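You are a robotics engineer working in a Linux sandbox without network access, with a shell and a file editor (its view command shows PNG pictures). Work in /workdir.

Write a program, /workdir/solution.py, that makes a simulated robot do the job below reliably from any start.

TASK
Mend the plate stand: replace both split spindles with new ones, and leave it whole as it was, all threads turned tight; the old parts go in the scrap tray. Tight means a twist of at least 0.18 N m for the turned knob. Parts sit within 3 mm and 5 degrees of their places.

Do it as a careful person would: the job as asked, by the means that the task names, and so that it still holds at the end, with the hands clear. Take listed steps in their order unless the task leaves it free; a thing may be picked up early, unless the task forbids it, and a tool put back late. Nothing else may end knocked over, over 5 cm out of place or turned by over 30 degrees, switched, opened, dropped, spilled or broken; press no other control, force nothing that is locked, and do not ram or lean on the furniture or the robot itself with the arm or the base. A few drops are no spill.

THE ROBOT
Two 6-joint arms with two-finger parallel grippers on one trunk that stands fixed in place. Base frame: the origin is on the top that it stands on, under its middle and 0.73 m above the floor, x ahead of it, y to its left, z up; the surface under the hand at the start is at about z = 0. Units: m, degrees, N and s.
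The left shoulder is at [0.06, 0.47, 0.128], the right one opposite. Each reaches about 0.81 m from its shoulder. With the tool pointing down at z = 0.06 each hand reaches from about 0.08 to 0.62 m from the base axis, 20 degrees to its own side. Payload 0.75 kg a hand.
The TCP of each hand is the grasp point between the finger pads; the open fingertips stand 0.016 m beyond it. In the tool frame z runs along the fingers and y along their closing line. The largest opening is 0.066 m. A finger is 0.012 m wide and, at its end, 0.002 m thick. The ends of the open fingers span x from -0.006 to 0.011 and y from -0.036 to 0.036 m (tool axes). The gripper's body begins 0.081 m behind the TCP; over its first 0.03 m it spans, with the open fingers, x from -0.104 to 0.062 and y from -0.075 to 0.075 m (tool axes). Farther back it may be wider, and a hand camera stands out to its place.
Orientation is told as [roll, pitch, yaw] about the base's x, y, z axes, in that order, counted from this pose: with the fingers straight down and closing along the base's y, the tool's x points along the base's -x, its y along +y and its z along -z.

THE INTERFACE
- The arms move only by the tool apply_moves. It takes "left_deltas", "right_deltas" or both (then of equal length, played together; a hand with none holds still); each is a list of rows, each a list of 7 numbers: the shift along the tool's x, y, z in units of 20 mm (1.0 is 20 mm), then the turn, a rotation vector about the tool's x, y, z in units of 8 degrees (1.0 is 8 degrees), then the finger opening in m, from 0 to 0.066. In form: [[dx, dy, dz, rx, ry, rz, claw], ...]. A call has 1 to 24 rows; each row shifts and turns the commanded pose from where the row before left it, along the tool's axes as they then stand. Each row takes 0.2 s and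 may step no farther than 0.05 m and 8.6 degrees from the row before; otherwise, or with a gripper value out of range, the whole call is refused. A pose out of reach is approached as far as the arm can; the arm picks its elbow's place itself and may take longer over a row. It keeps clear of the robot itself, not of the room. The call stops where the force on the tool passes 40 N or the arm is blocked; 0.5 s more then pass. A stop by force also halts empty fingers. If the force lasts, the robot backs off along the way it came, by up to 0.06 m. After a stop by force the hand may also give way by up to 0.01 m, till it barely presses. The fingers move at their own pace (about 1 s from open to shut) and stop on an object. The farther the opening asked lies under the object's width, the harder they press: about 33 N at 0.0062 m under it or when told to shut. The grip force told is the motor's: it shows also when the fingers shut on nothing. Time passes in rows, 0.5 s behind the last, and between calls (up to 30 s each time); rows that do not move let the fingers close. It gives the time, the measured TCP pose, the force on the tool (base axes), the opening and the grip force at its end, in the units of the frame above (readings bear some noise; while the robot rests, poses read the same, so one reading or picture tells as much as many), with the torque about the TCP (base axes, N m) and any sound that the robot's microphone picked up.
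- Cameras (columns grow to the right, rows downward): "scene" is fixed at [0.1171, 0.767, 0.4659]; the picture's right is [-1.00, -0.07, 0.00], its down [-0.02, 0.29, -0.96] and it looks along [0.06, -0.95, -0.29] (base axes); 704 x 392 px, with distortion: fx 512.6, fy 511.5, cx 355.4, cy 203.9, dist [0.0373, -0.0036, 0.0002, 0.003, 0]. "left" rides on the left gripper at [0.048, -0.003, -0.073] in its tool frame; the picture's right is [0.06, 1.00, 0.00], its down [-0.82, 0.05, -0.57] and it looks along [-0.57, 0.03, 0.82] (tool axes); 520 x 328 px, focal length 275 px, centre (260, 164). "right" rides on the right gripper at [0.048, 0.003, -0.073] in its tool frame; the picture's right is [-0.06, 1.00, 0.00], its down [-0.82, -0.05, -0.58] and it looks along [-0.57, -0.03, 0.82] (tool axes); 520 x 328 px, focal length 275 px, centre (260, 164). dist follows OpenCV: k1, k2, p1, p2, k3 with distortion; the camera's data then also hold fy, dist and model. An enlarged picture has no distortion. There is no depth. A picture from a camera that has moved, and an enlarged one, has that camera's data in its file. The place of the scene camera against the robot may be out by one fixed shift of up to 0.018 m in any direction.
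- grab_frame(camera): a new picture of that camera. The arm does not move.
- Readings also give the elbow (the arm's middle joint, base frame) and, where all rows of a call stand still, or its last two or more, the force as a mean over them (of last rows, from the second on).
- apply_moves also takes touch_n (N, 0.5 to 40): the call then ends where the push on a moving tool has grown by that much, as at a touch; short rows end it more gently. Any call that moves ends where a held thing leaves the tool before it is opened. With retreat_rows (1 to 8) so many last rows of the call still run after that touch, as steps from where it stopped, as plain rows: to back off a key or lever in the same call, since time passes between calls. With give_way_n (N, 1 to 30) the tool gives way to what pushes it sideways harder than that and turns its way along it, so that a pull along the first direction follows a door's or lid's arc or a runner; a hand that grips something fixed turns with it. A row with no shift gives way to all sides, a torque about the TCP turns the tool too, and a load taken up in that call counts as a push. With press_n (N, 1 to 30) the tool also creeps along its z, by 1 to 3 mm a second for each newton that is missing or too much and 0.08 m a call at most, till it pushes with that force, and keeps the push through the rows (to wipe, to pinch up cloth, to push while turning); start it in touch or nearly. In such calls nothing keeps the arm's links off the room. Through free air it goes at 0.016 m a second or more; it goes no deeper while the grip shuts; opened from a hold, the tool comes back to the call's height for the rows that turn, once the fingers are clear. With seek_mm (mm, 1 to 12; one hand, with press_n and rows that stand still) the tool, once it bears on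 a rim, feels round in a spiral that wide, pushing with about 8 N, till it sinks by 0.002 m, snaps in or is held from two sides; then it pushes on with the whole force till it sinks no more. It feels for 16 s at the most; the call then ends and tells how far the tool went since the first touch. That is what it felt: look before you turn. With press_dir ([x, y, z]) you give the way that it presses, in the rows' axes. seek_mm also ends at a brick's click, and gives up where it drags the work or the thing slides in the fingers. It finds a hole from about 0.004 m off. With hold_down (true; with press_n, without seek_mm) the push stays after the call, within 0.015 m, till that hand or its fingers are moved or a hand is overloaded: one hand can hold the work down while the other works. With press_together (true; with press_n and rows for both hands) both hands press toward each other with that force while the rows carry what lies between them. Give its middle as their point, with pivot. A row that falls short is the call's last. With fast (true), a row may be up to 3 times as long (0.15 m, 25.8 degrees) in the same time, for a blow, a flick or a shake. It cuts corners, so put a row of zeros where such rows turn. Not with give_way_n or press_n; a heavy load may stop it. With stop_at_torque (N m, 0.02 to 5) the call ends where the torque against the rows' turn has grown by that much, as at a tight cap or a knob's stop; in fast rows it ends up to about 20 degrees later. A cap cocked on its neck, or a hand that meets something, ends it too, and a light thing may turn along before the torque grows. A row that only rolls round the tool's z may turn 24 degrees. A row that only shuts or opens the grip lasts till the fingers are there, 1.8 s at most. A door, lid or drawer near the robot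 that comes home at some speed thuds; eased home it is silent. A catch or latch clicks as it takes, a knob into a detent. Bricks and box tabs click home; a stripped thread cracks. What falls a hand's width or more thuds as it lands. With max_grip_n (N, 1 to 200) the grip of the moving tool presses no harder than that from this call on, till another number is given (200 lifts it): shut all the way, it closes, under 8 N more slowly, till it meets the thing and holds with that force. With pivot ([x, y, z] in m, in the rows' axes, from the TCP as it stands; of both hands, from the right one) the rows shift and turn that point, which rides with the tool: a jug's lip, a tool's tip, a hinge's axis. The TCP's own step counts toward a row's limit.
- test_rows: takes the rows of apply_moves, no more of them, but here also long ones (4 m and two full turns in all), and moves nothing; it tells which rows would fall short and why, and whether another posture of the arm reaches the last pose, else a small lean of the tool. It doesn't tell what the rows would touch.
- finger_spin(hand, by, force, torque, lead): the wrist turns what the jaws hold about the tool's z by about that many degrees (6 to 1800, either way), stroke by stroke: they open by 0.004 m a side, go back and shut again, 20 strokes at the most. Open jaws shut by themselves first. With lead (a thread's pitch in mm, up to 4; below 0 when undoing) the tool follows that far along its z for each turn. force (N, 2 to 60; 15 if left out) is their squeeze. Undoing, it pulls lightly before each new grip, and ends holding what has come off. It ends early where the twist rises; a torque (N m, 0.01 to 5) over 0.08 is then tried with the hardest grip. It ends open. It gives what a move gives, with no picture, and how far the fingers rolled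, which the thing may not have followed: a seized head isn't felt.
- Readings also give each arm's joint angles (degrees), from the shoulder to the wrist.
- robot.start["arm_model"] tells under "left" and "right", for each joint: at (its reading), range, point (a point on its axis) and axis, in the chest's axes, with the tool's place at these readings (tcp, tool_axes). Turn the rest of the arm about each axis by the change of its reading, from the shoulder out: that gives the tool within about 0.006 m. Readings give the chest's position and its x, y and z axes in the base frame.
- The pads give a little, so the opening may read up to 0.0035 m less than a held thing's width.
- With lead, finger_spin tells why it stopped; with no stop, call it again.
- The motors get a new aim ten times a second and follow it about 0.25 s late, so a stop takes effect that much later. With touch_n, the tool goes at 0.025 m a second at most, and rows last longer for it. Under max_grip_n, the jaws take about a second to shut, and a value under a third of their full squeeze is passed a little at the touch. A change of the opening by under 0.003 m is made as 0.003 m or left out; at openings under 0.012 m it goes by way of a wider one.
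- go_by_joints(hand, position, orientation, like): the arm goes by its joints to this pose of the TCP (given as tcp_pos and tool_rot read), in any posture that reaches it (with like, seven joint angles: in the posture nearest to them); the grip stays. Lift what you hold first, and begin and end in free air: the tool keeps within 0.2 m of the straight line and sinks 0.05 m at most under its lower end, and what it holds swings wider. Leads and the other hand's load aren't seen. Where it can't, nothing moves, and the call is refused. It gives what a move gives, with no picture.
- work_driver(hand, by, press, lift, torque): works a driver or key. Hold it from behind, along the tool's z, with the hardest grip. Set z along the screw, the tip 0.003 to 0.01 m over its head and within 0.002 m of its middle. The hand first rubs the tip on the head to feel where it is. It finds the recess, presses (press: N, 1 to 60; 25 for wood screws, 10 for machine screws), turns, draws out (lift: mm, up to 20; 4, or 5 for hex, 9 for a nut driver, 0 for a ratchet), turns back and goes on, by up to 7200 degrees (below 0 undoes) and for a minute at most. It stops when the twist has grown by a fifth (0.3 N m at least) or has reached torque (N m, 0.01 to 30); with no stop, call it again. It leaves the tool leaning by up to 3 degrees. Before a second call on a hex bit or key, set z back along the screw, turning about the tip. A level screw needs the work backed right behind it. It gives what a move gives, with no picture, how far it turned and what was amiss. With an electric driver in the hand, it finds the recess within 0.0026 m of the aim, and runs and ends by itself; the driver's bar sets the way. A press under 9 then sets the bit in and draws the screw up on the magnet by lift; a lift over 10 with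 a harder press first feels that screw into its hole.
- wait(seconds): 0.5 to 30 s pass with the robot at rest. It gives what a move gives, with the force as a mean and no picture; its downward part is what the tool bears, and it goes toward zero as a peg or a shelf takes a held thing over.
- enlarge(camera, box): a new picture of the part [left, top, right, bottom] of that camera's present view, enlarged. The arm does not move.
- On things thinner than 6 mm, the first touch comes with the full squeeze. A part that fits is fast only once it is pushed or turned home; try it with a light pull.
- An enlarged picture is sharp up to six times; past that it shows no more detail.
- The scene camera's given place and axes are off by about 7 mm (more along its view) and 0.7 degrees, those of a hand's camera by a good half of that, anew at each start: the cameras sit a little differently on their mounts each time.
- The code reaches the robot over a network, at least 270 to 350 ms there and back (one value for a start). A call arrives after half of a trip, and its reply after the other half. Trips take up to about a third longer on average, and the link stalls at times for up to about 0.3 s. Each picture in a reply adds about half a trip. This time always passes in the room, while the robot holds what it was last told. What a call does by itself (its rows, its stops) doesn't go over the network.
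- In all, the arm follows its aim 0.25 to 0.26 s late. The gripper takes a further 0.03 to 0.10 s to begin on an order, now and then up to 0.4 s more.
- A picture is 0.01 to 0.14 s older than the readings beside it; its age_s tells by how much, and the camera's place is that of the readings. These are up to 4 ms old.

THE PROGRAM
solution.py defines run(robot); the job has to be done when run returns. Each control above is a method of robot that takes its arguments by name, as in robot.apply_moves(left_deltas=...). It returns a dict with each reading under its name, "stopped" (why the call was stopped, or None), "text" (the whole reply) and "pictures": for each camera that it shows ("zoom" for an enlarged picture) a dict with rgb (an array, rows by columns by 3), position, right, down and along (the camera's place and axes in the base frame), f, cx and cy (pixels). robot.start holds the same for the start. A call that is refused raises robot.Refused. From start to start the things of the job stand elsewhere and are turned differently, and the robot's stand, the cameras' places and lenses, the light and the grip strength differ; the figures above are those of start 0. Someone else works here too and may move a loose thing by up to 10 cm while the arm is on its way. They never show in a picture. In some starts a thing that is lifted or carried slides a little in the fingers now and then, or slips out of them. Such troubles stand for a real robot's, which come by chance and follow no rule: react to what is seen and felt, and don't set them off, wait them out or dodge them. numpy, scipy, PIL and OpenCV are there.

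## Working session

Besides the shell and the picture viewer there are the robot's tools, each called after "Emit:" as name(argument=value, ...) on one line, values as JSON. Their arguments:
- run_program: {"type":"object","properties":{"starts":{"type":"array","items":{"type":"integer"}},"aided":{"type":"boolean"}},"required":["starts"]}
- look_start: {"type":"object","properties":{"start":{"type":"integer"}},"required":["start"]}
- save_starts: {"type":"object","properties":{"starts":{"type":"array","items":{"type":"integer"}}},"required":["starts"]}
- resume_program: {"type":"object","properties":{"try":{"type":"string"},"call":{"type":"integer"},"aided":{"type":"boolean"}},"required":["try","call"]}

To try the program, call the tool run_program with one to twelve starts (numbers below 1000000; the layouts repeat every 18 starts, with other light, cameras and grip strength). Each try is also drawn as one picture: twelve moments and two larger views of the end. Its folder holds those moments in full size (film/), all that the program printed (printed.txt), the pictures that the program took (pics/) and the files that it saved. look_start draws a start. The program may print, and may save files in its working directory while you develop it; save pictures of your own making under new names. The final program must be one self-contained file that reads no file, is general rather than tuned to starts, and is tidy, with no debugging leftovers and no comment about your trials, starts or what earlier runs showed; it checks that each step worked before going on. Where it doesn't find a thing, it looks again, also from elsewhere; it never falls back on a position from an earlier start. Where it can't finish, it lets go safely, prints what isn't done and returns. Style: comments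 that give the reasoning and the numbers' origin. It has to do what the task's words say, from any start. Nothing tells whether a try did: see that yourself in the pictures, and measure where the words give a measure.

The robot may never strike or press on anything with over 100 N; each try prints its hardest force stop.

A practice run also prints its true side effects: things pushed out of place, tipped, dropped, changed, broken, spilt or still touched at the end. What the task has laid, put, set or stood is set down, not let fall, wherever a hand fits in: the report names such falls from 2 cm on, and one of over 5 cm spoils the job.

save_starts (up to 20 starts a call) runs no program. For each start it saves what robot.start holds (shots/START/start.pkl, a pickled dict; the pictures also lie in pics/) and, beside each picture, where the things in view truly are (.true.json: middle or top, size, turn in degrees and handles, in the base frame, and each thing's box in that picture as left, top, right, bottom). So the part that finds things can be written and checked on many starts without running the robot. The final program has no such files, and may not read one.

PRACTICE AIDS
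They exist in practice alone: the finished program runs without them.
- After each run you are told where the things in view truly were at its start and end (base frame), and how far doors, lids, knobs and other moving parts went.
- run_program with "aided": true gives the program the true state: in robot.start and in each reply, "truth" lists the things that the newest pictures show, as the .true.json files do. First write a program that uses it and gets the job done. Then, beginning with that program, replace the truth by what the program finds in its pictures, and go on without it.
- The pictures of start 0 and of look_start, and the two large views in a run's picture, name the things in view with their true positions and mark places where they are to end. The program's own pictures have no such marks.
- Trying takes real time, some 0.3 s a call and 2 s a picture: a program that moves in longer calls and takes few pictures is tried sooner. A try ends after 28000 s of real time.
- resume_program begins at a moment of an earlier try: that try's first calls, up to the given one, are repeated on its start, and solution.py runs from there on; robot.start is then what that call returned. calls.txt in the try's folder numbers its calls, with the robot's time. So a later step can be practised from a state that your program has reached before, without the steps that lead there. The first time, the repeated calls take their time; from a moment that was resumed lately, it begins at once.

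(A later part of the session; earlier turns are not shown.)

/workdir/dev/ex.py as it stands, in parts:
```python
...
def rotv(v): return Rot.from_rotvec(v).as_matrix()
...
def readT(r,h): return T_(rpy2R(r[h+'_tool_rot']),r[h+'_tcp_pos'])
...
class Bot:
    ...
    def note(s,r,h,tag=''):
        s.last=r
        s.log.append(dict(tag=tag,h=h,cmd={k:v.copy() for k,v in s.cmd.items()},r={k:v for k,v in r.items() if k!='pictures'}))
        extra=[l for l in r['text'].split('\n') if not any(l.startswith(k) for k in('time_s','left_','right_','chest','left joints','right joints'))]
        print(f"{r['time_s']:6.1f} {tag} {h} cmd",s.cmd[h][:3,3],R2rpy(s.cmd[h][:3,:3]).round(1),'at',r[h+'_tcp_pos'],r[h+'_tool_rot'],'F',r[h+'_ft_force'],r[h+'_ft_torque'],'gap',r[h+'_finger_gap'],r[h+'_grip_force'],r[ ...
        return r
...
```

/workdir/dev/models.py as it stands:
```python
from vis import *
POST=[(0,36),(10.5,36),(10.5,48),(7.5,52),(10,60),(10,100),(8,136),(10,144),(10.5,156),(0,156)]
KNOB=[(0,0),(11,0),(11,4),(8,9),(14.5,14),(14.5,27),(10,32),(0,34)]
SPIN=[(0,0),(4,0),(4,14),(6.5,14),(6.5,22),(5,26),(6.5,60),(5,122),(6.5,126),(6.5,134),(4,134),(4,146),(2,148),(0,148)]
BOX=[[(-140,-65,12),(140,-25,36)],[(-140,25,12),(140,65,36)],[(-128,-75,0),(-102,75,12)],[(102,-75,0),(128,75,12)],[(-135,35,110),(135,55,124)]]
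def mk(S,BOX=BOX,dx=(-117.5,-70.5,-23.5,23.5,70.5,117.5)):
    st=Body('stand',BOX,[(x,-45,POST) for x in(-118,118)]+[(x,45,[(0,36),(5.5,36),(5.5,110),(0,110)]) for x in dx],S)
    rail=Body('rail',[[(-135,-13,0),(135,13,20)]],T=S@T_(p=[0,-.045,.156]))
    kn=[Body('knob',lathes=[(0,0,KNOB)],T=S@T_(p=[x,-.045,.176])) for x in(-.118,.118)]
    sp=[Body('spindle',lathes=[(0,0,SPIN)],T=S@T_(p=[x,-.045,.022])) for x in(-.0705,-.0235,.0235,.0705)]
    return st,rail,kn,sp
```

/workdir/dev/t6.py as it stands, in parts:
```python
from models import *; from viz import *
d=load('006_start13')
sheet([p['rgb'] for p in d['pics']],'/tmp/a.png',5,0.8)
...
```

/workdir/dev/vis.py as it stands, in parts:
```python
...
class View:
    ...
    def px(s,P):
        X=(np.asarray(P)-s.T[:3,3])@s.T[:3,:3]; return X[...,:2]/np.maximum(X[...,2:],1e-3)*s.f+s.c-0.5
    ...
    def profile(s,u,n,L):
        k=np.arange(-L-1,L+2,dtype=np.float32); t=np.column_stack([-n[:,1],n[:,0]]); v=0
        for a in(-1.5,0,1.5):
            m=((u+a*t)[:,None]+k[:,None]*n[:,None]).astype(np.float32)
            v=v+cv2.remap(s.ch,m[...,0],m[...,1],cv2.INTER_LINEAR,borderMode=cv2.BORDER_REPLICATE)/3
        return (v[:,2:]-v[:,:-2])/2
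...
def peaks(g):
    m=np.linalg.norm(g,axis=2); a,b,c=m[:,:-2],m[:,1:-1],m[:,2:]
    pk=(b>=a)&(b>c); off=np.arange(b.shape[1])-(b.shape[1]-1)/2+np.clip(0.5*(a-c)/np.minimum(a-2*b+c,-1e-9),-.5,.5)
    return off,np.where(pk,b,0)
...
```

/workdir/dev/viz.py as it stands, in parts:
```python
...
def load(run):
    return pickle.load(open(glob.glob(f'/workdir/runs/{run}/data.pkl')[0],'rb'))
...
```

View /tmp/a.png

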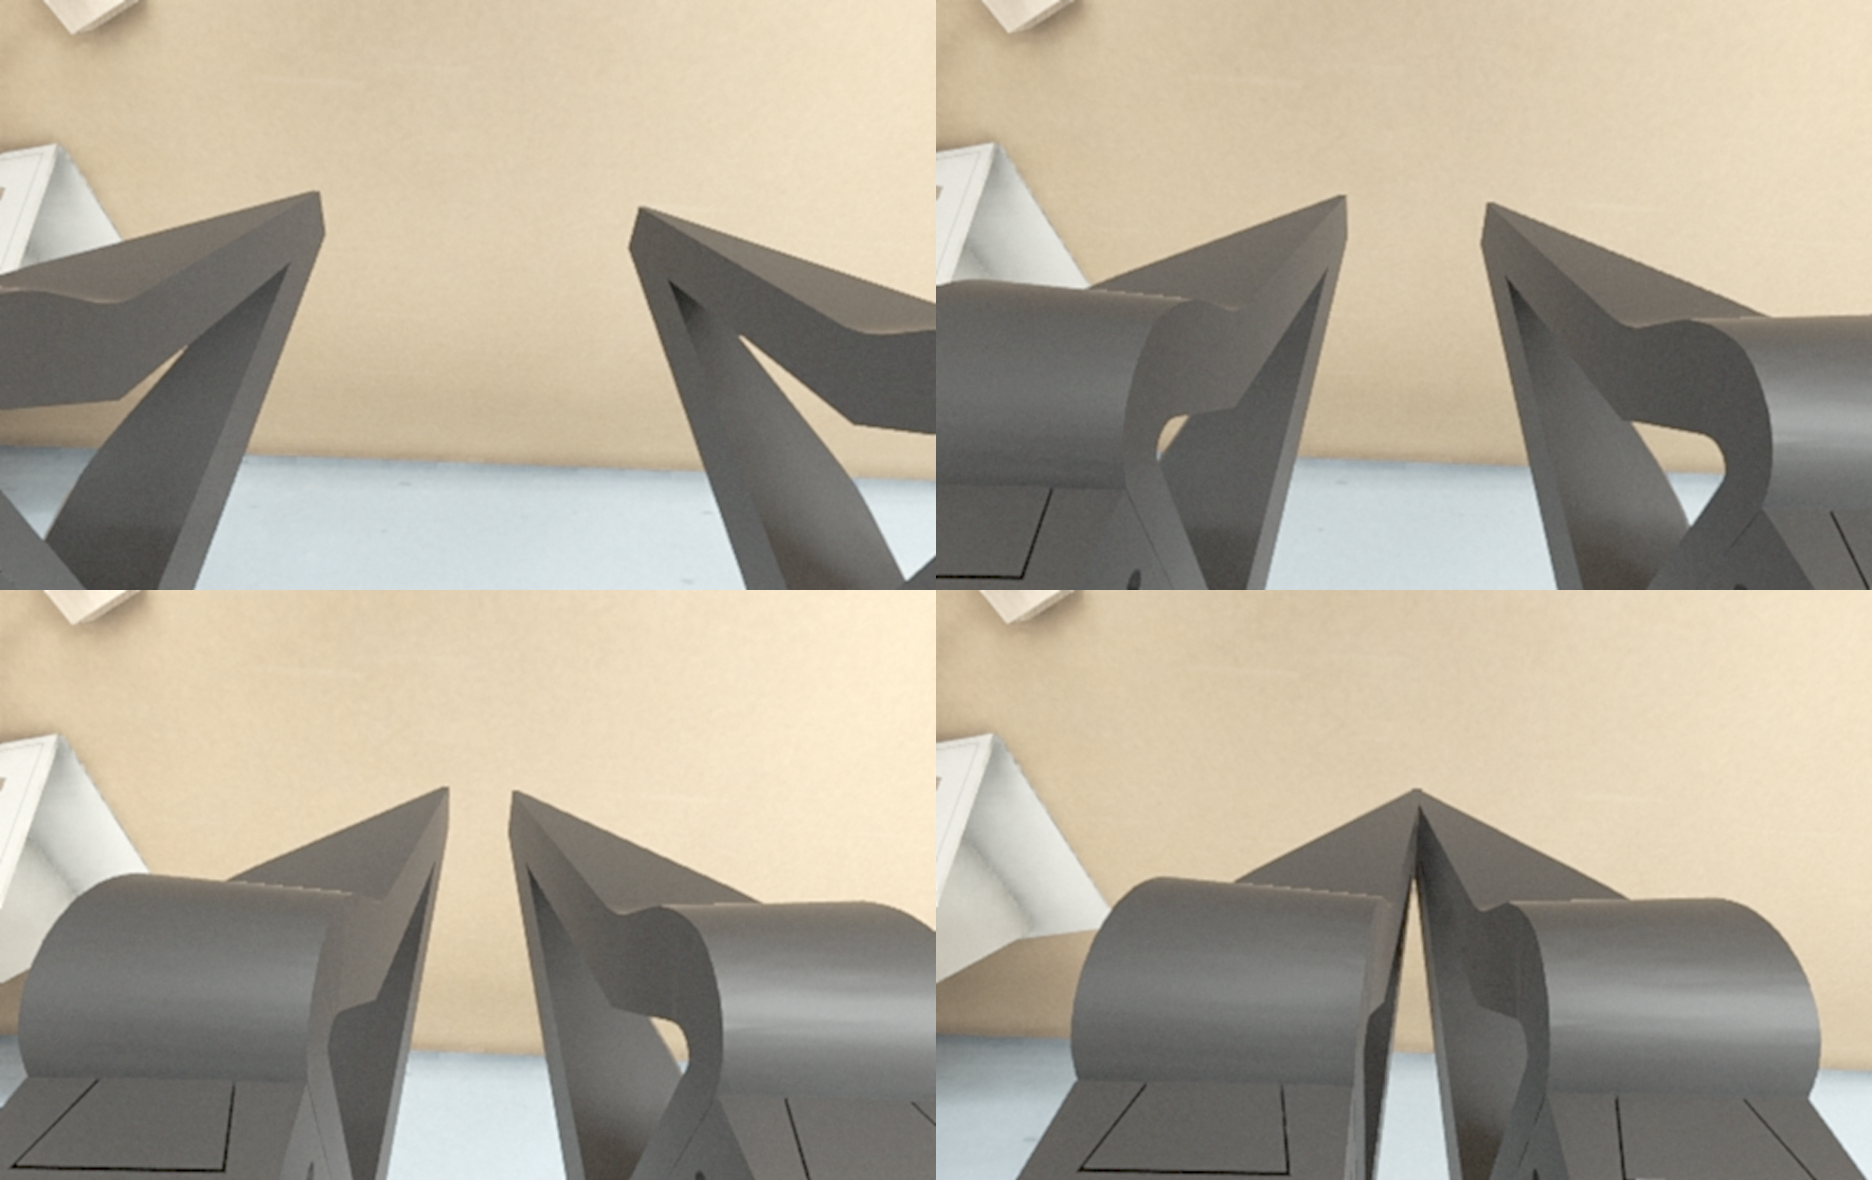

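Emit:
save_starts(starts=[18,19,20,21,22,23,24,25,26,27,28,29,30,31,32,33,34,35])

```text
shots/18: start.pkl, pics/000_scene.true.json, pics/000_right.true.json, pics/000_left.true.json
shots/19: start.pkl, pics/000_scene.true.json, pics/000_right.true.json, pics/000_left.true.json
shots/20: start.pkl, pics/000_scene.true.json, pics/000_right.true.json, pics/000_left.true.json
shots/21: start.pkl, pics/000_scene.true.json, pics/000_right.true.json, pics/000_left.true.json
shots/22: start.pkl, pics/000_scene.true.json, pics/000_right.true.json, pics/000_left.true.json
shots/23: start.pkl, pics/000_scene.true.json, pics/000_right.true.json, pics/000_left.true.json
shots/24: start.pkl, pics/000_scene.true.json, pics/000_right.true.json, pics/000_left.true.json
shots/25: start.pkl, pics/000_scene.true.json, pics/000_right.true.json, pics/000_left.true.json
shots/26: start.pkl, pics/000_scene.true.json, pics/000_right.true.json, pics/000_left.true.json
shots/27: start.pkl, pics/000_scene.true.json, pics/000_right.true.json, pics/000_left.true.json
shots/28: start.pkl, pics/000_scene.true.json, pics/000_right.true.json, pics/000_left.true.json
shots/29: start.pkl, pics/000_scene.true.json, pics/000_right.true.json, pics/000_left.true.json
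shots/30: start.pkl, pics/000_scene.true.json, pics/000_right.true.json, pics/000_left.true.json
shots/31: start.pkl, pics/000_scene.true.json, pics/000_right.true.json, pics/000_left.true.json
shots/32: start.pkl, pics/000_scene.true.json, pics/000_right.true.json, pics/000_left.true.json
shots/33: start.pkl, pics/000_scene.true.json, pics/000_right.true.json, pics/000_left.true.json
shots/34: start.pkl, pics/000_scene.true.json, pics/000_right.true.json, pics/000_left.true.json
shots/35: start.pkl, pics/000_scene.true.json, pics/000_right.true.json, pics/000_left.true.json
```

```bash
cd /workdir/dev; cat > t7.py <<'E'
from models import *; from viz import *
from scipy.optimize import least_squares
from scipy.sparse import lil_matrix
pics=[]
for i in range(36):
    s=pickle.load(open(f'/workdir/shots/{i}/start.pkl','rb'))
    for h in SG: pics.append(((i,h),s['pictures'][h],0.066,inv(readT(s,h))))
d=load('006_start13')
for p in d['pics']: pics.append(((13,p['cam']),p,p['state'][p['cam']+'_finger_gap'],inv(readT(p['state'],p['cam']))))
X={}
for h in SG:
    L=[Ti@View(p).T for k,p,g,Ti in pics if k[1]==h]
    X[h]=T_(Rot.from_matrix([l[:3,:3] for l in L]).mean().as_matrix(),np.mean([l[:3,3] for l in L],0)); print(h,X[h][:3,3],np.degrees(Rot.from_matrix(X[h][:3,:3]).as_rotvec()),X[h][:3,:3].T)
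def tw(x): return T_(rotv(np.radians(x[3:])),x[:3]/1000)
F=np.array([[19,20,-25],[6,1.3,16],[6,0,16],[-2,0,16],[-16,0.7,-22.]])
def pts(F,g,sg): return (F+[0,g*500,0])*[1,sg,1]/1000
V=[View(p) for k,p,g,Ti in pics]
keys=sorted(set(k for k,*_ in pics)); M={k:np.zeros(6) for k in keys}
def samples(v,F,g):
    out=[]
    for sg in(-1,1):
        P=pts(F,g,sg)
        for a,n,t0,t1 in((0,20,.3,.97),(2,5,.2,.8),(3,24,.03,.95)):
            if g<0.01 and a>0: continue
            t=np.linspace(t0,t1,n); u=v.px(P[a]+t[:,None]*(P[a+1]-P[a])); dd=u[-1]-u[0]; nn=np.array([dd[1],-dd[0]])/np.linalg.norm(dd)*-sg
            out+=[(sg,a,*x,*nn) for x in u if 3<x[0]<516 and 3<x[1]<324]
    return np.array(out)
for L in(30,14,8,4,3):
    obs=[]
    for (k,p,g,Ti),v in zip(pics,V):
        v.T=X[k[1]]@tw(M[k]); s=samples(v,F,g)
        if not hasattr(v,'lin'):
            v.lin=1; gr=cv2.GaussianBlur(v.rgb.astype(np.float32).max(2),(0,0),.7); v.ch=np.dstack([gr,gr*0,gr*0])/255
        pr=v.profile(s[:,2:4],s[:,4:6],L); pr[...,0]=np.maximum(pr[...,0],0); off,st=peaks(pr); j=st.argmax(1); i=np.arange(len(j))
        s[:,2:4]+=off[i,j][:,None]*s[:,4:6]; obs.append(s[st[i,j]>.03])
    def res(z):
        Fz=z[:15].reshape(5,3); out=[]
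        for (k,p,g,Ti),v,s in zip(pics,V,obs):
            j=15+6*keys.index(k); v.T=X[k[1]]@tw(z[j:j+6]); U=np.array([v.px(pts(Fz,g,sg)) for sg in(-1,1)])
            i=(s[:,0]>0).astype(int); a=s[:,1].astype(int); A,B=U[i,a],U[i,a+1]; dd=B-A; e=s[:,2:4]-A
            r=(dd[:,0]*e[:,1]-dd[:,1]*e[:,0])/np.linalg.norm(dd,axis=1)/(L/12+.1); out.append(np.sign(r)*np.sqrt(np.log1p(r*r)))
        return np.r_[np.concatenate(out),(z[15:].reshape(-1,6)/[2,2,3,.25,.25,.25]).ravel(),(Fz[0,2]+25)*10,(Fz[4,2]+22)*10,(Fz[1,[0,2]]-Fz[2,[0,2]])*3]
    z=np.r_[F.ravel(),np.concatenate([M[k] for k in keys])]; n=len(res(z)); S=lil_matrix((n,len(z))); S[:,:15]=1; i=0
    for (k,*_),s in zip(pics,obs): j=15+6*keys.index(k); S[i:i+len(s),j:j+6]=1; i+=len(s)
    for j in range(15,len(z)): S[i+j-15,j]=1
    r=least_squares(res,z,jac_sparsity=S,max_nfev=40,x_scale='jac'); F=r.x[:15].reshape(5,3); M={k:r.x[15+6*i:21+6*i] for i,k in enumerate(keys)}
    print(L,r.cost,np.median(abs(r.fun[:i]))*(L/12+.1),F.round(2).tolist())
A=np.array(list(M.values())); print(A.mean(0),A.std(0),abs(A).max(0))
for k in keys:
    if k[0] in(0,2,6,13): print(k,M[k].round(2))
pickle.dump((F,M,X),open('/tmp/F.pkl','wb'))
E
python3 t7.py
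```

```text
left [ 0.0477 -0.0028 -0.073 ] [-28.0721 -26.4303  83.6225] [[ 0.06    0.9982 -0.0001]
 [-0.8168  0.049  -0.5748]
 [-0.5737  0.0345  0.8183]]
right [ 0.0477  0.0028 -0.0723] [-26.8815 -28.51    90.199 ] [[-0.0595  0.9982 -0.0002]
 [-0.8167 -0.0489 -0.5749]
 [-0.5739 -0.034   0.8182]]
30 1215.3414486144718 0.209945775060075 [[17.11, 18.09, -25.0], [8.25, 0.1, 17.57], [8.25, 0.15, 17.57], [-1.64, -0.11, 15.42], [-15.43, 3.69, -22.0]]
14 916.9559180706805 0.10192430587367023 [[17.05, 18.22, -25.0], [8.38, 0.57, 16.78], [8.38, 0.13, 16.78], [-1.69, -0.02, 16.46], [-15.31, 3.67, -22.0]]
8 827.3815526984702 0.07217829792240428 [[16.96, 18.46, -25.0], [8.32, 0.9, 16.75], [8.32, 0.12, 16.75], [-1.7, -0.01, 16.49], [-15.4, 3.73, -22.0]]
4 821.6470335830654 0.055493309077658745 [[16.79, 19.01, -25.0], [8.19, 1.48, 16.65], [8.19, 0.09, 16.65], [-1.68, -0.01, 16.46], [-15.51, 3.8, -22.0]]
3 858.2989425718852 0.052415871694849694 [[16.75, 19.15, -25.0], [8.16, 1.69, 16.61], [8.16, 0.08, 16.61], [-1.68, -0.01, 16.45], [-15.55, 3.82, -22.0]]
[ 0.0623 -0.0222 -0.0316 -0.0084 -0.0469 -0.0154] [2.5053 2.5463 4.7775 0.1886 0.2649 0.2417] [ 5.804   5.4797 13.0592  0.5314  0.5742  0.6387]
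(0, 'left') [ 0.59 -2.3  -3.1   0.12  0.09  0.21]
(0, 'right') [ 0.98  2.24  0.28  0.07 -0.25 -0.06]
(2, 'left') [-2.49  1.51 -0.14  0.09 -0.21  0.22]
(2, 'right') [ 3.71 -0.7   3.15 -0.31 -0.27  0.17]
(6, 'left') [-5.39 -0.92 11.91 -0.12  0.07  0.04]
(6, 'right') [ 2.83 -2.22 -4.35  0.12 -0.4   0.21]
(13, 'left') [-2.42  1.07 -6.14  0.17 -0.07  0.44]
(13, 'right') [-1.82  0.3  -0.55  0.01 -0.14 -0.03]
```

```bash
cd /workdir; ls; ls dev runs; cat dev/ex.py; cat solution.py
```

```text
dev
pics
runs
shots
solution.py
start0
dev:
__pycache__
ex.py
models.py
t1.py
t2.py
t3.py
t4.py
t5.py
t6.py
t7.py
vis.py
viz.py

runs:
002_start1
003_start0
004_start0
005_start0
005_start13
005_start2
005_start6
006_start13
007_start13
"""exploration helpers"""
import numpy as np, pickle, os, time
from scipy.spatial.transform import Rotation as Rot
np.set_printoptions(precision=4,suppress=True,linewidth=160)
R0=np.diag([-1.,1,-1])
def rpy2R(r): return Rot.from_euler('xyz',r,degrees=True).as_matrix()@R0
def R2rpy(R): return Rot.from_matrix(R@R0).as_euler('xyz',degrees=True)
def rows_to(p0,Ra,p1,Rb,g,step=0.04,ang=8.0,n=None):
    rv=Rot.from_matrix(Ra.T@Rb).as_rotvec()
    n=n or max(1,int(np.ceil(max(np.linalg.norm(p1-p0)/step,np.degrees(np.linalg.norm(rv))/ang))))
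    rows=[];R=Ra.copy()
    for i in range(n):
        d=R.T@(p1-p0)/n
        rows.append([*(d/0.02),*(np.degrees(rv)/n/8),g]); R=R@Rot.from_rotvec(rv/n).as_matrix()
    return [[float(x) for x in r] for r in rows]

def rotv(v): return Rot.from_rotvec(v).as_matrix()
def Rz(a): return rotv([0,0,np.radians(a)])
def Ry(a): return rotv([0,np.radians(a),0])
def Rx(a): return rotv([np.radians(a),0,0])
def T_(R=None,p=(0,0,0)):
    T=np.eye(4); T[:3,3]=p
    if R is not None: T[:3,:3]=R
    return T
def inv(T): return T_(T[:3,:3].T,-T[:3,:3].T@T[:3,3])
SG={'left':-1,'right':1}
def SH(h): return np.array([0.06,-0.47*SG[h],0.128])
L1,L2,L3,OFF=0.30594,0.3,0.1997,11.31
LO=np.array([-175,-104,2,-175,-105,-175.]);HI=np.array([175,70,178,175,126,175.])
def fk(h,q,full=False):
    s=SG[h]
    A=Rz(s*q[0]); e=SH(h)+A@Ry(q[1]+OFF)@[0,0,L1]
    B=A@Ry(q[1]+q[2]); w=e+B@[0,0,L2]
    C=B@Rz(s*q[3])@Ry(q[4]); D=C@Rz(s*q[5])
    T=T_(D,w+D[:,2]*L3)
    if full:
        ax=np.array([[0,0,s],A[:,1],A[:,1],s*B[:,2],C[:,1],s*C[:,2]]); pt=np.array([SH(h),SH(h),e,w,w,w])
        return T,ax,pt
    return T
def jac(h,q):
    T,ax,pt=fk(h,q,True)
    return np.vstack([np.cross(ax,T[:3,3]-pt).T,ax.T])
def ik(h,T,flip=False):
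    s=SG[h]; w=T[:3,3]-T[:3,2]*L3-SH(h); d=np.linalg.norm(w)
    if d>=L1+L2: return None
    az=np.degrees(np.arctan2(w[1],w[0])); el=np.degrees(np.arctan2(np.hypot(w[0],w[1]),w[2]))
    a=np.degrees(np.arccos((L1*L1+d*d-L2*L2)/(2*L1*d))); b=np.degrees(np.arccos((L2*L2+d*d-L1*L1)/(2*L2*d)))
    q1=el-a-OFF; q2=el+b-q1
    M=(Rz(az)@Ry(el+b)).T@T[:3,:3]
    x,y,z=Rot.from_matrix(M).as_euler('ZYZ',degrees=True)
    if flip: x,y,z=(x+360)%360-180,-y,(z+360)%360-180
    return np.array([s*az,q1,q2,s*x,y,s*z])
def ok(h,T,m=3):
    q=ik(h,T)
    return q is not None and (q>LO+m).all() and (q<HI-m).all() and q[2]>25
def tool(p,yaw=0,tilt=0,roll=0):
    """tilt>0 : fingers point outwards along heading yaw"""
    return T_(Rz(yaw)@Ry(-tilt)@Rx(roll)@R0,p)
def readT(r,h): return T_(rpy2R(r[h+'_tool_rot']),r[h+'_tcp_pos'])
def readq(r,h): return np.delete(np.array(r[h+'_joint angles']),2)
class Bot:
    def __init__(s,robot):
        s.r=robot; s.last=robot.start; s.cmd={h:readT(s.last,h) for h in SG}; s.g={h:0.066 for h in SG}; s.log=[]; s.pics=[]
    def note(s,r,h,tag=''):
        s.last=r
        s.log.append(dict(tag=tag,h=h,cmd={k:v.copy() for k,v in s.cmd.items()},r={k:v for k,v in r.items() if k!='pictures'}))
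        extra=[l for l in r['text'].split('\n') if not any(l.startswith(k) for k in('time_s','left_','right_','chest','left joints','right joints'))]
        print(f"{r['time_s']:6.1f} {tag} {h} cmd",s.cmd[h][:3,3],R2rpy(s.cmd[h][:3,:3]).round(1),'at',r[h+'_tcp_pos'],r[h+'_tool_rot'],'F',r[h+'_ft_force'],r[h+'_ft_torque'],'gap',r[h+'_finger_gap'],r[h+'_grip_force'],r['stopped'] or '',extra or '',flush=True)
        return r
    def joints(s,h,T):
        q=ik(h,T)
        r=s.r.go_by_joints(hand=h,position=[float(x) for x in T[:3,3]],orientation=[float(x) for x in R2rpy(T[:3,:3])],like=[float(x) for x in np.insert(q,2,0)])
        s.cmd[h]=T.copy(); return s.note(r,h,'J')
    def line(s,h,T,g=None,step=0.04,n=None,tag='L',hold=0,**k):
        if g is not None: s.g[h]=g
        rows=rows_to(s.cmd[h][:3,3],s.cmd[h][:3,:3],T[:3,3],T[:3,:3],s.g[h],step=step,n=n)+[[0,0,0,0,0,0,s.g[h]]]*hold
        for i in range(0,len(rows),24): r=s.r.apply_moves(**{h+'_deltas':rows[i:i+24]},**k)
        s.cmd[h]=T.copy(); return s.note(r,h,tag)
    def grip(s,h,g,**k): return s.line(h,s.cmd[h],g,tag='G',**k)
    def pic(s,c,box=None,tag=''):
        r=s.r.enlarge(camera=c,box=box) if box is not None else s.r.grab_frame(camera=c)
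        p=dict(r['pictures']['zoom' if box is not None else c]); p.update(cam=c,tag=tag,truth=r.get('truth'),state={k:v for k,v in s.last.items() if k not in('pictures','text')},cmd={k:v.copy() for k,v in s.cmd.items()})
        s.pics.append(p); return p
    def save(s):
        pickle.dump(dict(log=s.log,pics=s.pics,start=s.r.start),open('data.pkl','wb'))
def thing(tr,name): return [t for t in tr if t['name']==name and 'centre' in t]
def standT(tr):
    t=thing(tr,'plate stand')[0]; return T_(Rz(t['yaw']),[*t['centre'][:2],0])
def lookat(h,cam,target,yaw,off=18):
    """tool pose with the camera at cam and target 'off' deg above picture centre"""
    d=np.array(target)-cam; d/=np.linalg.norm(d)
    x=-np.array([np.cos(np.radians(yaw)),np.sin(np.radians(yaw)),0]); y=np.cross(d,x); y/=np.linalg.norm(y); x=np.cross(y,d)
    R=np.column_stack([x,y,d])@Ry(35-off)
    return T_(R,cam-R@[0.048,0,-0.073])
import sys,io,contextlib,re; sys.path.insert(0,'/workdir/dev')
from ex import *
def run(robot):
    b=Bot(robot)
    with contextlib.redirect_stdout(io.StringIO()):
        for h in SG: b.joints(h,tool([0.28,-0.44*SG[h],0.30]))
    def probe(h,Ts):
        rows=[];A=b.cmd[h]
        for T in Ts:
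            rows+=rows_to(A[:3,3],A[:3,:3],T[:3,3],T[:3,:3],0.066,n=1); A=T
        r=robot.test_rows(**{h+'_deltas':rows}); return r['text']
    for h in SG:
        for q2,q3 in((-40,130),(-15,100),(0,80),(15,60),(30,40),(45,40),(30,90),(60,30)):
            for sg in(1,-1):
                q1s=sg*np.r_[40,np.arange(72,95)]
                t=probe(h,[fk(h,np.array([q1,q2,q3,0,min(180-q2-q3,110),0])) for q1 in q1s])
                m=re.search(r'short: row ([\d, ]+)\(row (\d+): ([^;(]*)',t)
                print(h,q2,q3,(q1s[int(m.group(2))-1],len(m.group(1).split(',')),m.group(3)[-14:]) if m else t[:60])
    for h in SG:
        for p in([.126,.015,.197],[.108,.042,.197],[.148,.034,.197],[.127,-.118,.197],[0.001,.142,.14],[0.075,.027,.06]):
            print(h,p,probe(h,[tool(p)]))
    for p in([.126,.015,.26],[0.075,.027,.26],[0.0,.2,.26]):
        try:
            r=robot.go_by_joints(hand='left',position=p,orientation=[0,0,0]); print(r['text'])
        except robot.Refused as e: print(p,'refused',e)
```

```bash
cd /workdir; cat dev/vis.py dev/models.py dev/viz.py
```

```text
import numpy as np, cv2
from ex import *
from scipy.ndimage import map_coordinates
class Body:
    def __init__(s,name,boxes=(),lathes=(),T=None):
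        s.name=name; s.boxes=np.array(boxes,float).reshape(-1,2,3)/1000; s.T=np.eye(4) if T is None else T
        s.lathes=[(np.array([x,y])/1000,np.array(p,float)/1000) for x,y,p in lathes]
    def at(s,T):
        b=Body(s.name); b.boxes,b.lathes,b.T=s.boxes,s.lathes,T; return b
    def outline(s,eye,step):
        """points, tangents, outward normals, ids in body frame; step in rad"""
        c=(inv(s.T)@[*eye,1])[:3]; P,D,N,I=[],[],[],[]
        for k,b in enumerate(s.boxes):
            for a in range(3):
                u,v=(a+1)%3,(a+2)%3
                for i in(0,1):
                    for j in(0,1):
                        fu=(c[u]-b[i,u])*(2*i-1)>0; fv=(c[v]-b[j,v])*(2*j-1)>0
                        if not(fu or fv): continue
                        p=b.mean(0); p[u],p[v]=b[i,u],b[j,v]; L=b[1,a]-b[0,a]
                        n=max(1,int(L/np.linalg.norm(p-c)/step))
                        X=np.tile(p,(n,1)); X[:,a]=b[0,a]+L*(np.arange(n)+.5)/n
                        nn=np.zeros(3); nn[u],nn[v]=2*i-1,2*j-1
                        P.append(X); D.append(np.tile(np.eye(3)[a],(n,1))); N.append(np.tile(nn,(n,1)))
                        I.append(np.tile([k,k*6+i*3+u,k*6+j*3+v,fu and fv],(n,1)))
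        for k,(o,pr) in enumerate(s.lathes):
            e=c[:2]-o; rho=np.hypot(*e)+1e-9; ph=np.arctan2(e[1],e[0]); h=step*np.linalg.norm([rho,c[2]-pr[:,1].mean()])
            seg=np.diff(pr,axis=0); ln=np.hypot(*seg.T); nr,nz=seg[:,1]/ln,-seg[:,0]/ln
            for i in range(len(seg)):
                if abs(nr[i])>1e-3:
                    q=(nr[i]*pr[i,0]+nz[i]*(pr[i,1]-c[2]))/(nr[i]*rho)
                    if abs(q)<1:
                        n=max(1,int(ln[i]/h)); rz=pr[i]+seg[i]*((np.arange(n)+.5)/n)[:,None]
                        for a in(ph+np.arccos(q),ph-np.arccos(q)):
                            u=np.array([np.cos(a),np.sin(a)])
                            P.append(np.column_stack([o+rz[:,:1]*u,rz[:,1]])); D.append(np.tile([*(u*seg[i,0]/ln[i]),seg[i,1]/ln[i]],(n,1)))
                            N.append(np.tile([*(u*nr[i]),nz[i]],(n,1))); I.append(np.tile([100+k,i,-1,0],(n,1)))
                if i and pr[i,0]>0 and seg[i-1,0]*seg[i,1]-seg[i-1,1]*seg[i,0]>0:
                    n=max(8,int(6.28*pr[i,0]/h)); a=ph+6.283*(np.arange(n)+.5)/n
                    f=[nr[j]*(rho*np.cos(a-ph)-pr[i,0])+nz[j]*(c[2]-pr[i,1])>0 for j in(i-1,i)]
                    a=a[f[0]!=f[1]]; u=np.column_stack([np.cos(a),np.sin(a)]); n=len(a)
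                    P.append(np.column_stack([o+pr[i,0]*u,np.full(n,pr[i,1])])); D.append(np.column_stack([-u[:,1],u[:,0],np.zeros(n)]))
                    N.append(np.column_stack([u*(nr[i-1]+nr[i]),np.full(n,nz[i-1]+nz[i])])); I.append(np.tile([100+k,i,-2,0],(n,1)))
        R=s.T[:3,:3]
        return np.vstack(P)@R.T+s.T[:3,3],np.vstack(D)@R.T,np.vstack(N)@R.T,np.vstack(I).astype(int)
    def hides(s,eye,P,grow=-0.0003):
        Ti=inv(s.T); c=Ti[:3,:3]@eye+Ti[:3,3]; d=P@Ti[:3,:3].T+Ti[:3,3]-c; d[abs(d)<1e-9]=1e-9
        hid=np.zeros(len(P),bool)
        for b in s.boxes:
            t0,t1=(b[0]-grow-c)/d,(b[1]+grow-c)/d
            a,z=np.minimum(t0,t1).max(1),np.maximum(t0,t1).min(1)
            hid|=(a<z)&(a<1)&(z>0)
        for o,pr in s.lathes:
            e=c[:2]-o; zs=np.linspace(pr[0,1]+2e-4,pr[-1,1]-2e-4,16)
            t=np.clip(np.column_stack([-(d[:,:2]@e)/(d[:,:2]**2).sum(1),(zs-c[2])/d[:,2:]]),0,1)
            r=np.interp(c[2]+t*d[:,2:],pr[:,1],pr[:,0],-1,-1)
            hid|=(np.hypot(e[0]+t*d[:,:1],e[1]+t*d[:,1:2])<r+grow).any(1)
        return hid
class View:
    def __init__(s,p):
        s.rgb=p['rgb']; s.f=p['f']; s.c=np.array([p['cx'],p['cy']]); s.h,s.w=s.rgb.shape[:2]
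        if 'dist' in p:
            K=lambda fy:np.array([[s.f,0,s.c[0]],[0,fy,s.c[1]],[0,0,1]])
            s.rgb=cv2.undistort(s.rgb,K(p['fy']),np.array(p['dist']),None,K(s.f))
        s.T=T_(Rot.from_matrix(np.column_stack([p['right'],p['down'],p['along']])).as_matrix(),p['position']); s.T0=s.T.copy()
        g=np.log(cv2.GaussianBlur(s.rgb.astype(np.float32),(0,0),0.7)+12)
        s.ch=np.dstack([g.mean(2),3*(g[...,0]-g[...,1]),2*(g[...,1]-g[...,2])])
        s.mask=np.zeros((s.h,s.w),bool)
    def px(s,P):
        X=(np.asarray(P)-s.T[:3,3])@s.T[:3,:3]; return X[...,:2]/np.maximum(X[...,2:],1e-3)*s.f+s.c-0.5
    def edges(s,bodies,others=(),step=5):
        eye=s.T[:3,3]; o=[b.outline(eye,step/s.f) for b in bodies]
        P,D,N,I=[np.vstack(x) for x in zip(*o)]; B=np.concatenate([np.full(len(x[0]),k) for k,x in enumerate(o)])
        u=s.px(P); k=(u>2).all(1)&(u<[s.w-3,s.h-3]).all(1)
        P,D,N,I,B,u=P[k],D[k],N[k],I[k],B[k],u[k]
        k=~s.mask[u[:,1].astype(int),u[:,0].astype(int)]
        for b in list(bodies)+list(others): k&=~b.hides(eye,P)
        P,D,N,I,B,u=P[k],D[k],N[k],I[k],B[k],u[k]
        t=s.px(P+1e-4*D)-u; n=np.column_stack([t[:,1],-t[:,0]]); n/=np.linalg.norm(n,axis=1)[:,None]+1e-12
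        n*=np.where(((s.px(P+1e-4*N)-u)*n).sum(1)<0,-1,1)[:,None]
        return dict(P=P,u=u,n=n,I=I,B=B)
    def profile(s,u,n,L):
        k=np.arange(-L-1,L+2,dtype=np.float32); t=np.column_stack([-n[:,1],n[:,0]]); v=0
        for a in(-1.5,0,1.5):
            m=((u+a*t)[:,None]+k[:,None]*n[:,None]).astype(np.float32)
            v=v+cv2.remap(s.ch,m[...,0],m[...,1],cv2.INTER_LINEAR,borderMode=cv2.BORDER_REPLICATE)/3
        return (v[:,2:]-v[:,:-2])/2
    def jac(s,P,n):
        """d(normal px)/d(world shift of P)"""
        R=s.T[:3,:3]; X=(P-s.T[:3,3])@R
        return (np.column_stack([n,-(n*X[:,:2]).sum(1)/X[:,2]])*(s.f/X[:,2:]))@R.T
def peaks(g):
    m=np.linalg.norm(g,axis=2); a,b,c=m[:,:-2],m[:,1:-1],m[:,2:]
    pk=(b>=a)&(b>c); off=np.arange(b.shape[1])-(b.shape[1]-1)/2+np.clip(0.5*(a-c)/np.minimum(a-2*b+c,-1e-9),-.5,.5)
    return off,np.where(pk,b,0)
def draw(v,e,sc=2,col=(0,255,0),im=None):
    if im is None: im=cv2.resize(v.rgb,None,fx=sc,fy=sc,interpolation=cv2.INTER_CUBIC)
    for u in e['u']: cv2.circle(im,tuple(np.round(((u+.5)*sc-.5)*4).astype(int).tolist()),3,col,-1,cv2.LINE_AA,2)
    return im
def twist(x,o): 
    R=rotv(x[3:]); return T_(R,x[:3]+o-R@o)
def fitcam(v,bodies,others=(),sched=((12,5),(8,3),(5,2),(4,1.2),(3,.8),(3,.8)),prior=(0.01,0.05)):
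    for L,sig in sched:
        e=v.edges(bodies,others)
        if len(e['u'])<20: return None
        off,st=peaks(v.profile(e['u'],e['n'],L)); st=st**2/(st**2+0.025**2)
        o=e['P'].mean(0); J=v.jac(e['P'],e['n']); J=np.hstack([J,np.cross(e['P']-o,J)]); x=np.zeros(6)
        for it in range(6):
            r=off-(J@x)[:,None]; w=st*np.exp(-.5*(r/sig)**2); W=w.sum(1); t=(w*off).sum(1)/(W+1e-9); W=W/(W+0.15)
            H=(J.T*W)@J/sig**2+np.diag([prior[0]**-2]*3+[prior[1]**-2]*3)
            x=np.linalg.solve(H,(J.T*W)@t/sig**2)
        v.T=inv(twist(x,o))@v.T
    e.update(res=t-J@x,W=W,J=J)
    return e
def coarse(v,bodies,others=(),span=40,rolls=(-4,-2,0,2,4)):
    gx=cv2.Sobel(v.ch,-1,1,0)/8; gy=cv2.Sobel(v.ch,-1,0,1)/8
    maps=[]
    for k in range(8):
        a=k*np.pi/8; m=np.linalg.norm(gx*np.cos(a)+gy*np.sin(a),axis=2); tot=np.sqrt((gx**2+gy**2).sum(2))
        m=(m/(tot+1e-6))**6*tot**2/(tot**2+.04**2); m=cv2.GaussianBlur(cv2.dilate(m.astype(np.float32),np.ones((3,3))),(0,0),1.5); m-=cv2.blur(m,(21,21)); m[v.mask]=0
        maps.append(np.pad(m,span))
    maps=np.array(maps); T=v.T.copy(); best=(-1e9,None); d=np.arange(0,2*span+1,2)
    for ro in rolls:
        v.T=T@T_(Rz(ro)); e=v.edges(bodies,others)
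        if len(e['u'])<20: continue
        k=np.round(np.arctan2(e['n'][:,1],e['n'][:,0])/(np.pi/8)).astype(int)%8; u=np.round(e['u']).astype(int)
        sc=sum(maps[a,y:y+2*span+1:2,x:x+2*span+1:2] for a,(x,y) in zip(k,u))/len(k)
        j,i=np.unravel_index(sc.argmax(),sc.shape)
        if sc.max()>best[0]:
            m=e['u'].mean(0)-v.c; a=np.array([*m,v.f]); b=a+[d[i]-span,d[j]-span,0]
            best=(sc.max(),v.T@T_(Rot.align_vectors([a/np.linalg.norm(a)],[b/np.linalg.norm(b)])[0].as_matrix()))
    v.T=best[1] if best[1] is not None else T
    return best[0]
def fingermask(v):
    m=np.zeros((v.h,v.w),np.uint8)
    for p in([(0,135),(165,95),(190,125),(125,328),(0,328)],[(520,135),(345,85),(330,130),(395,328),(520,328)]): cv2.fillPoly(m,[np.array(p)],1)
    dark=(v.rgb.max(2)<110)&(v.rgb[...,0].astype(int)-v.rgb[...,2]<12)
    v.mask=cv2.dilate(cv2.morphologyEx((dark&(m>0)).astype(np.uint8),cv2.MORPH_OPEN,np.ones((3,3))),np.ones((9,9)))>0
from vis import *
POST=[(0,36),(10.5,36),(10.5,48),(7.5,52),(10,60),(10,100),(8,136),(10,144),(10.5,156),(0,156)]
KNOB=[(0,0),(11,0),(11,4),(8,9),(14.5,14),(14.5,27),(10,32),(0,34)]
SPIN=[(0,0),(4,0),(4,14),(6.5,14),(6.5,22),(5,26),(6.5,60),(5,122),(6.5,126),(6.5,134),(4,134),(4,146),(2,148),(0,148)]
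BOX=[[(-140,-65,12),(140,-25,36)],[(-140,25,12),(140,65,36)],[(-128,-75,0),(-102,75,12)],[(102,-75,0),(128,75,12)],[(-135,35,110),(135,55,124)]]
def mk(S,BOX=BOX,dx=(-117.5,-70.5,-23.5,23.5,70.5,117.5)):
    st=Body('stand',BOX,[(x,-45,POST) for x in(-118,118)]+[(x,45,[(0,36),(5.5,36),(5.5,110),(0,110)]) for x in dx],S)
    rail=Body('rail',[[(-135,-13,0),(135,13,20)]],T=S@T_(p=[0,-.045,.156]))
    kn=[Body('knob',lathes=[(0,0,KNOB)],T=S@T_(p=[x,-.045,.176])) for x in(-.118,.118)]
    sp=[Body('spindle',lathes=[(0,0,SPIN)],T=S@T_(p=[x,-.045,.022])) for x in(-.0705,-.0235,.0235,.0705)]
    return st,rail,kn,sp
import numpy as np, cv2, pickle, glob
def load(run):
    return pickle.load(open(glob.glob(f'/workdir/runs/{run}/data.pkl')[0],'rb'))
def sheet(ims,path,cols=3,scale=1.0):
    ims=[cv2.resize(i,None,fx=scale,fy=scale,interpolation=cv2.INTER_CUBIC if scale>1 else cv2.INTER_AREA) if scale!=1 else i for i in ims]
    h=max(i.shape[0] for i in ims); w=max(i.shape[1] for i in ims); rows=-(-len(ims)//cols)
    W=np.zeros((rows*h,cols*w,3),np.uint8)
    for k,i in enumerate(ims):
        if i.ndim==2: i=np.dstack([i]*3)
        W[k//cols*h:k//cols*h+i.shape[0],k%cols*w:k%cols*w+i.shape[1]]=i
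    cv2.imwrite(path,W[...,::-1])
```

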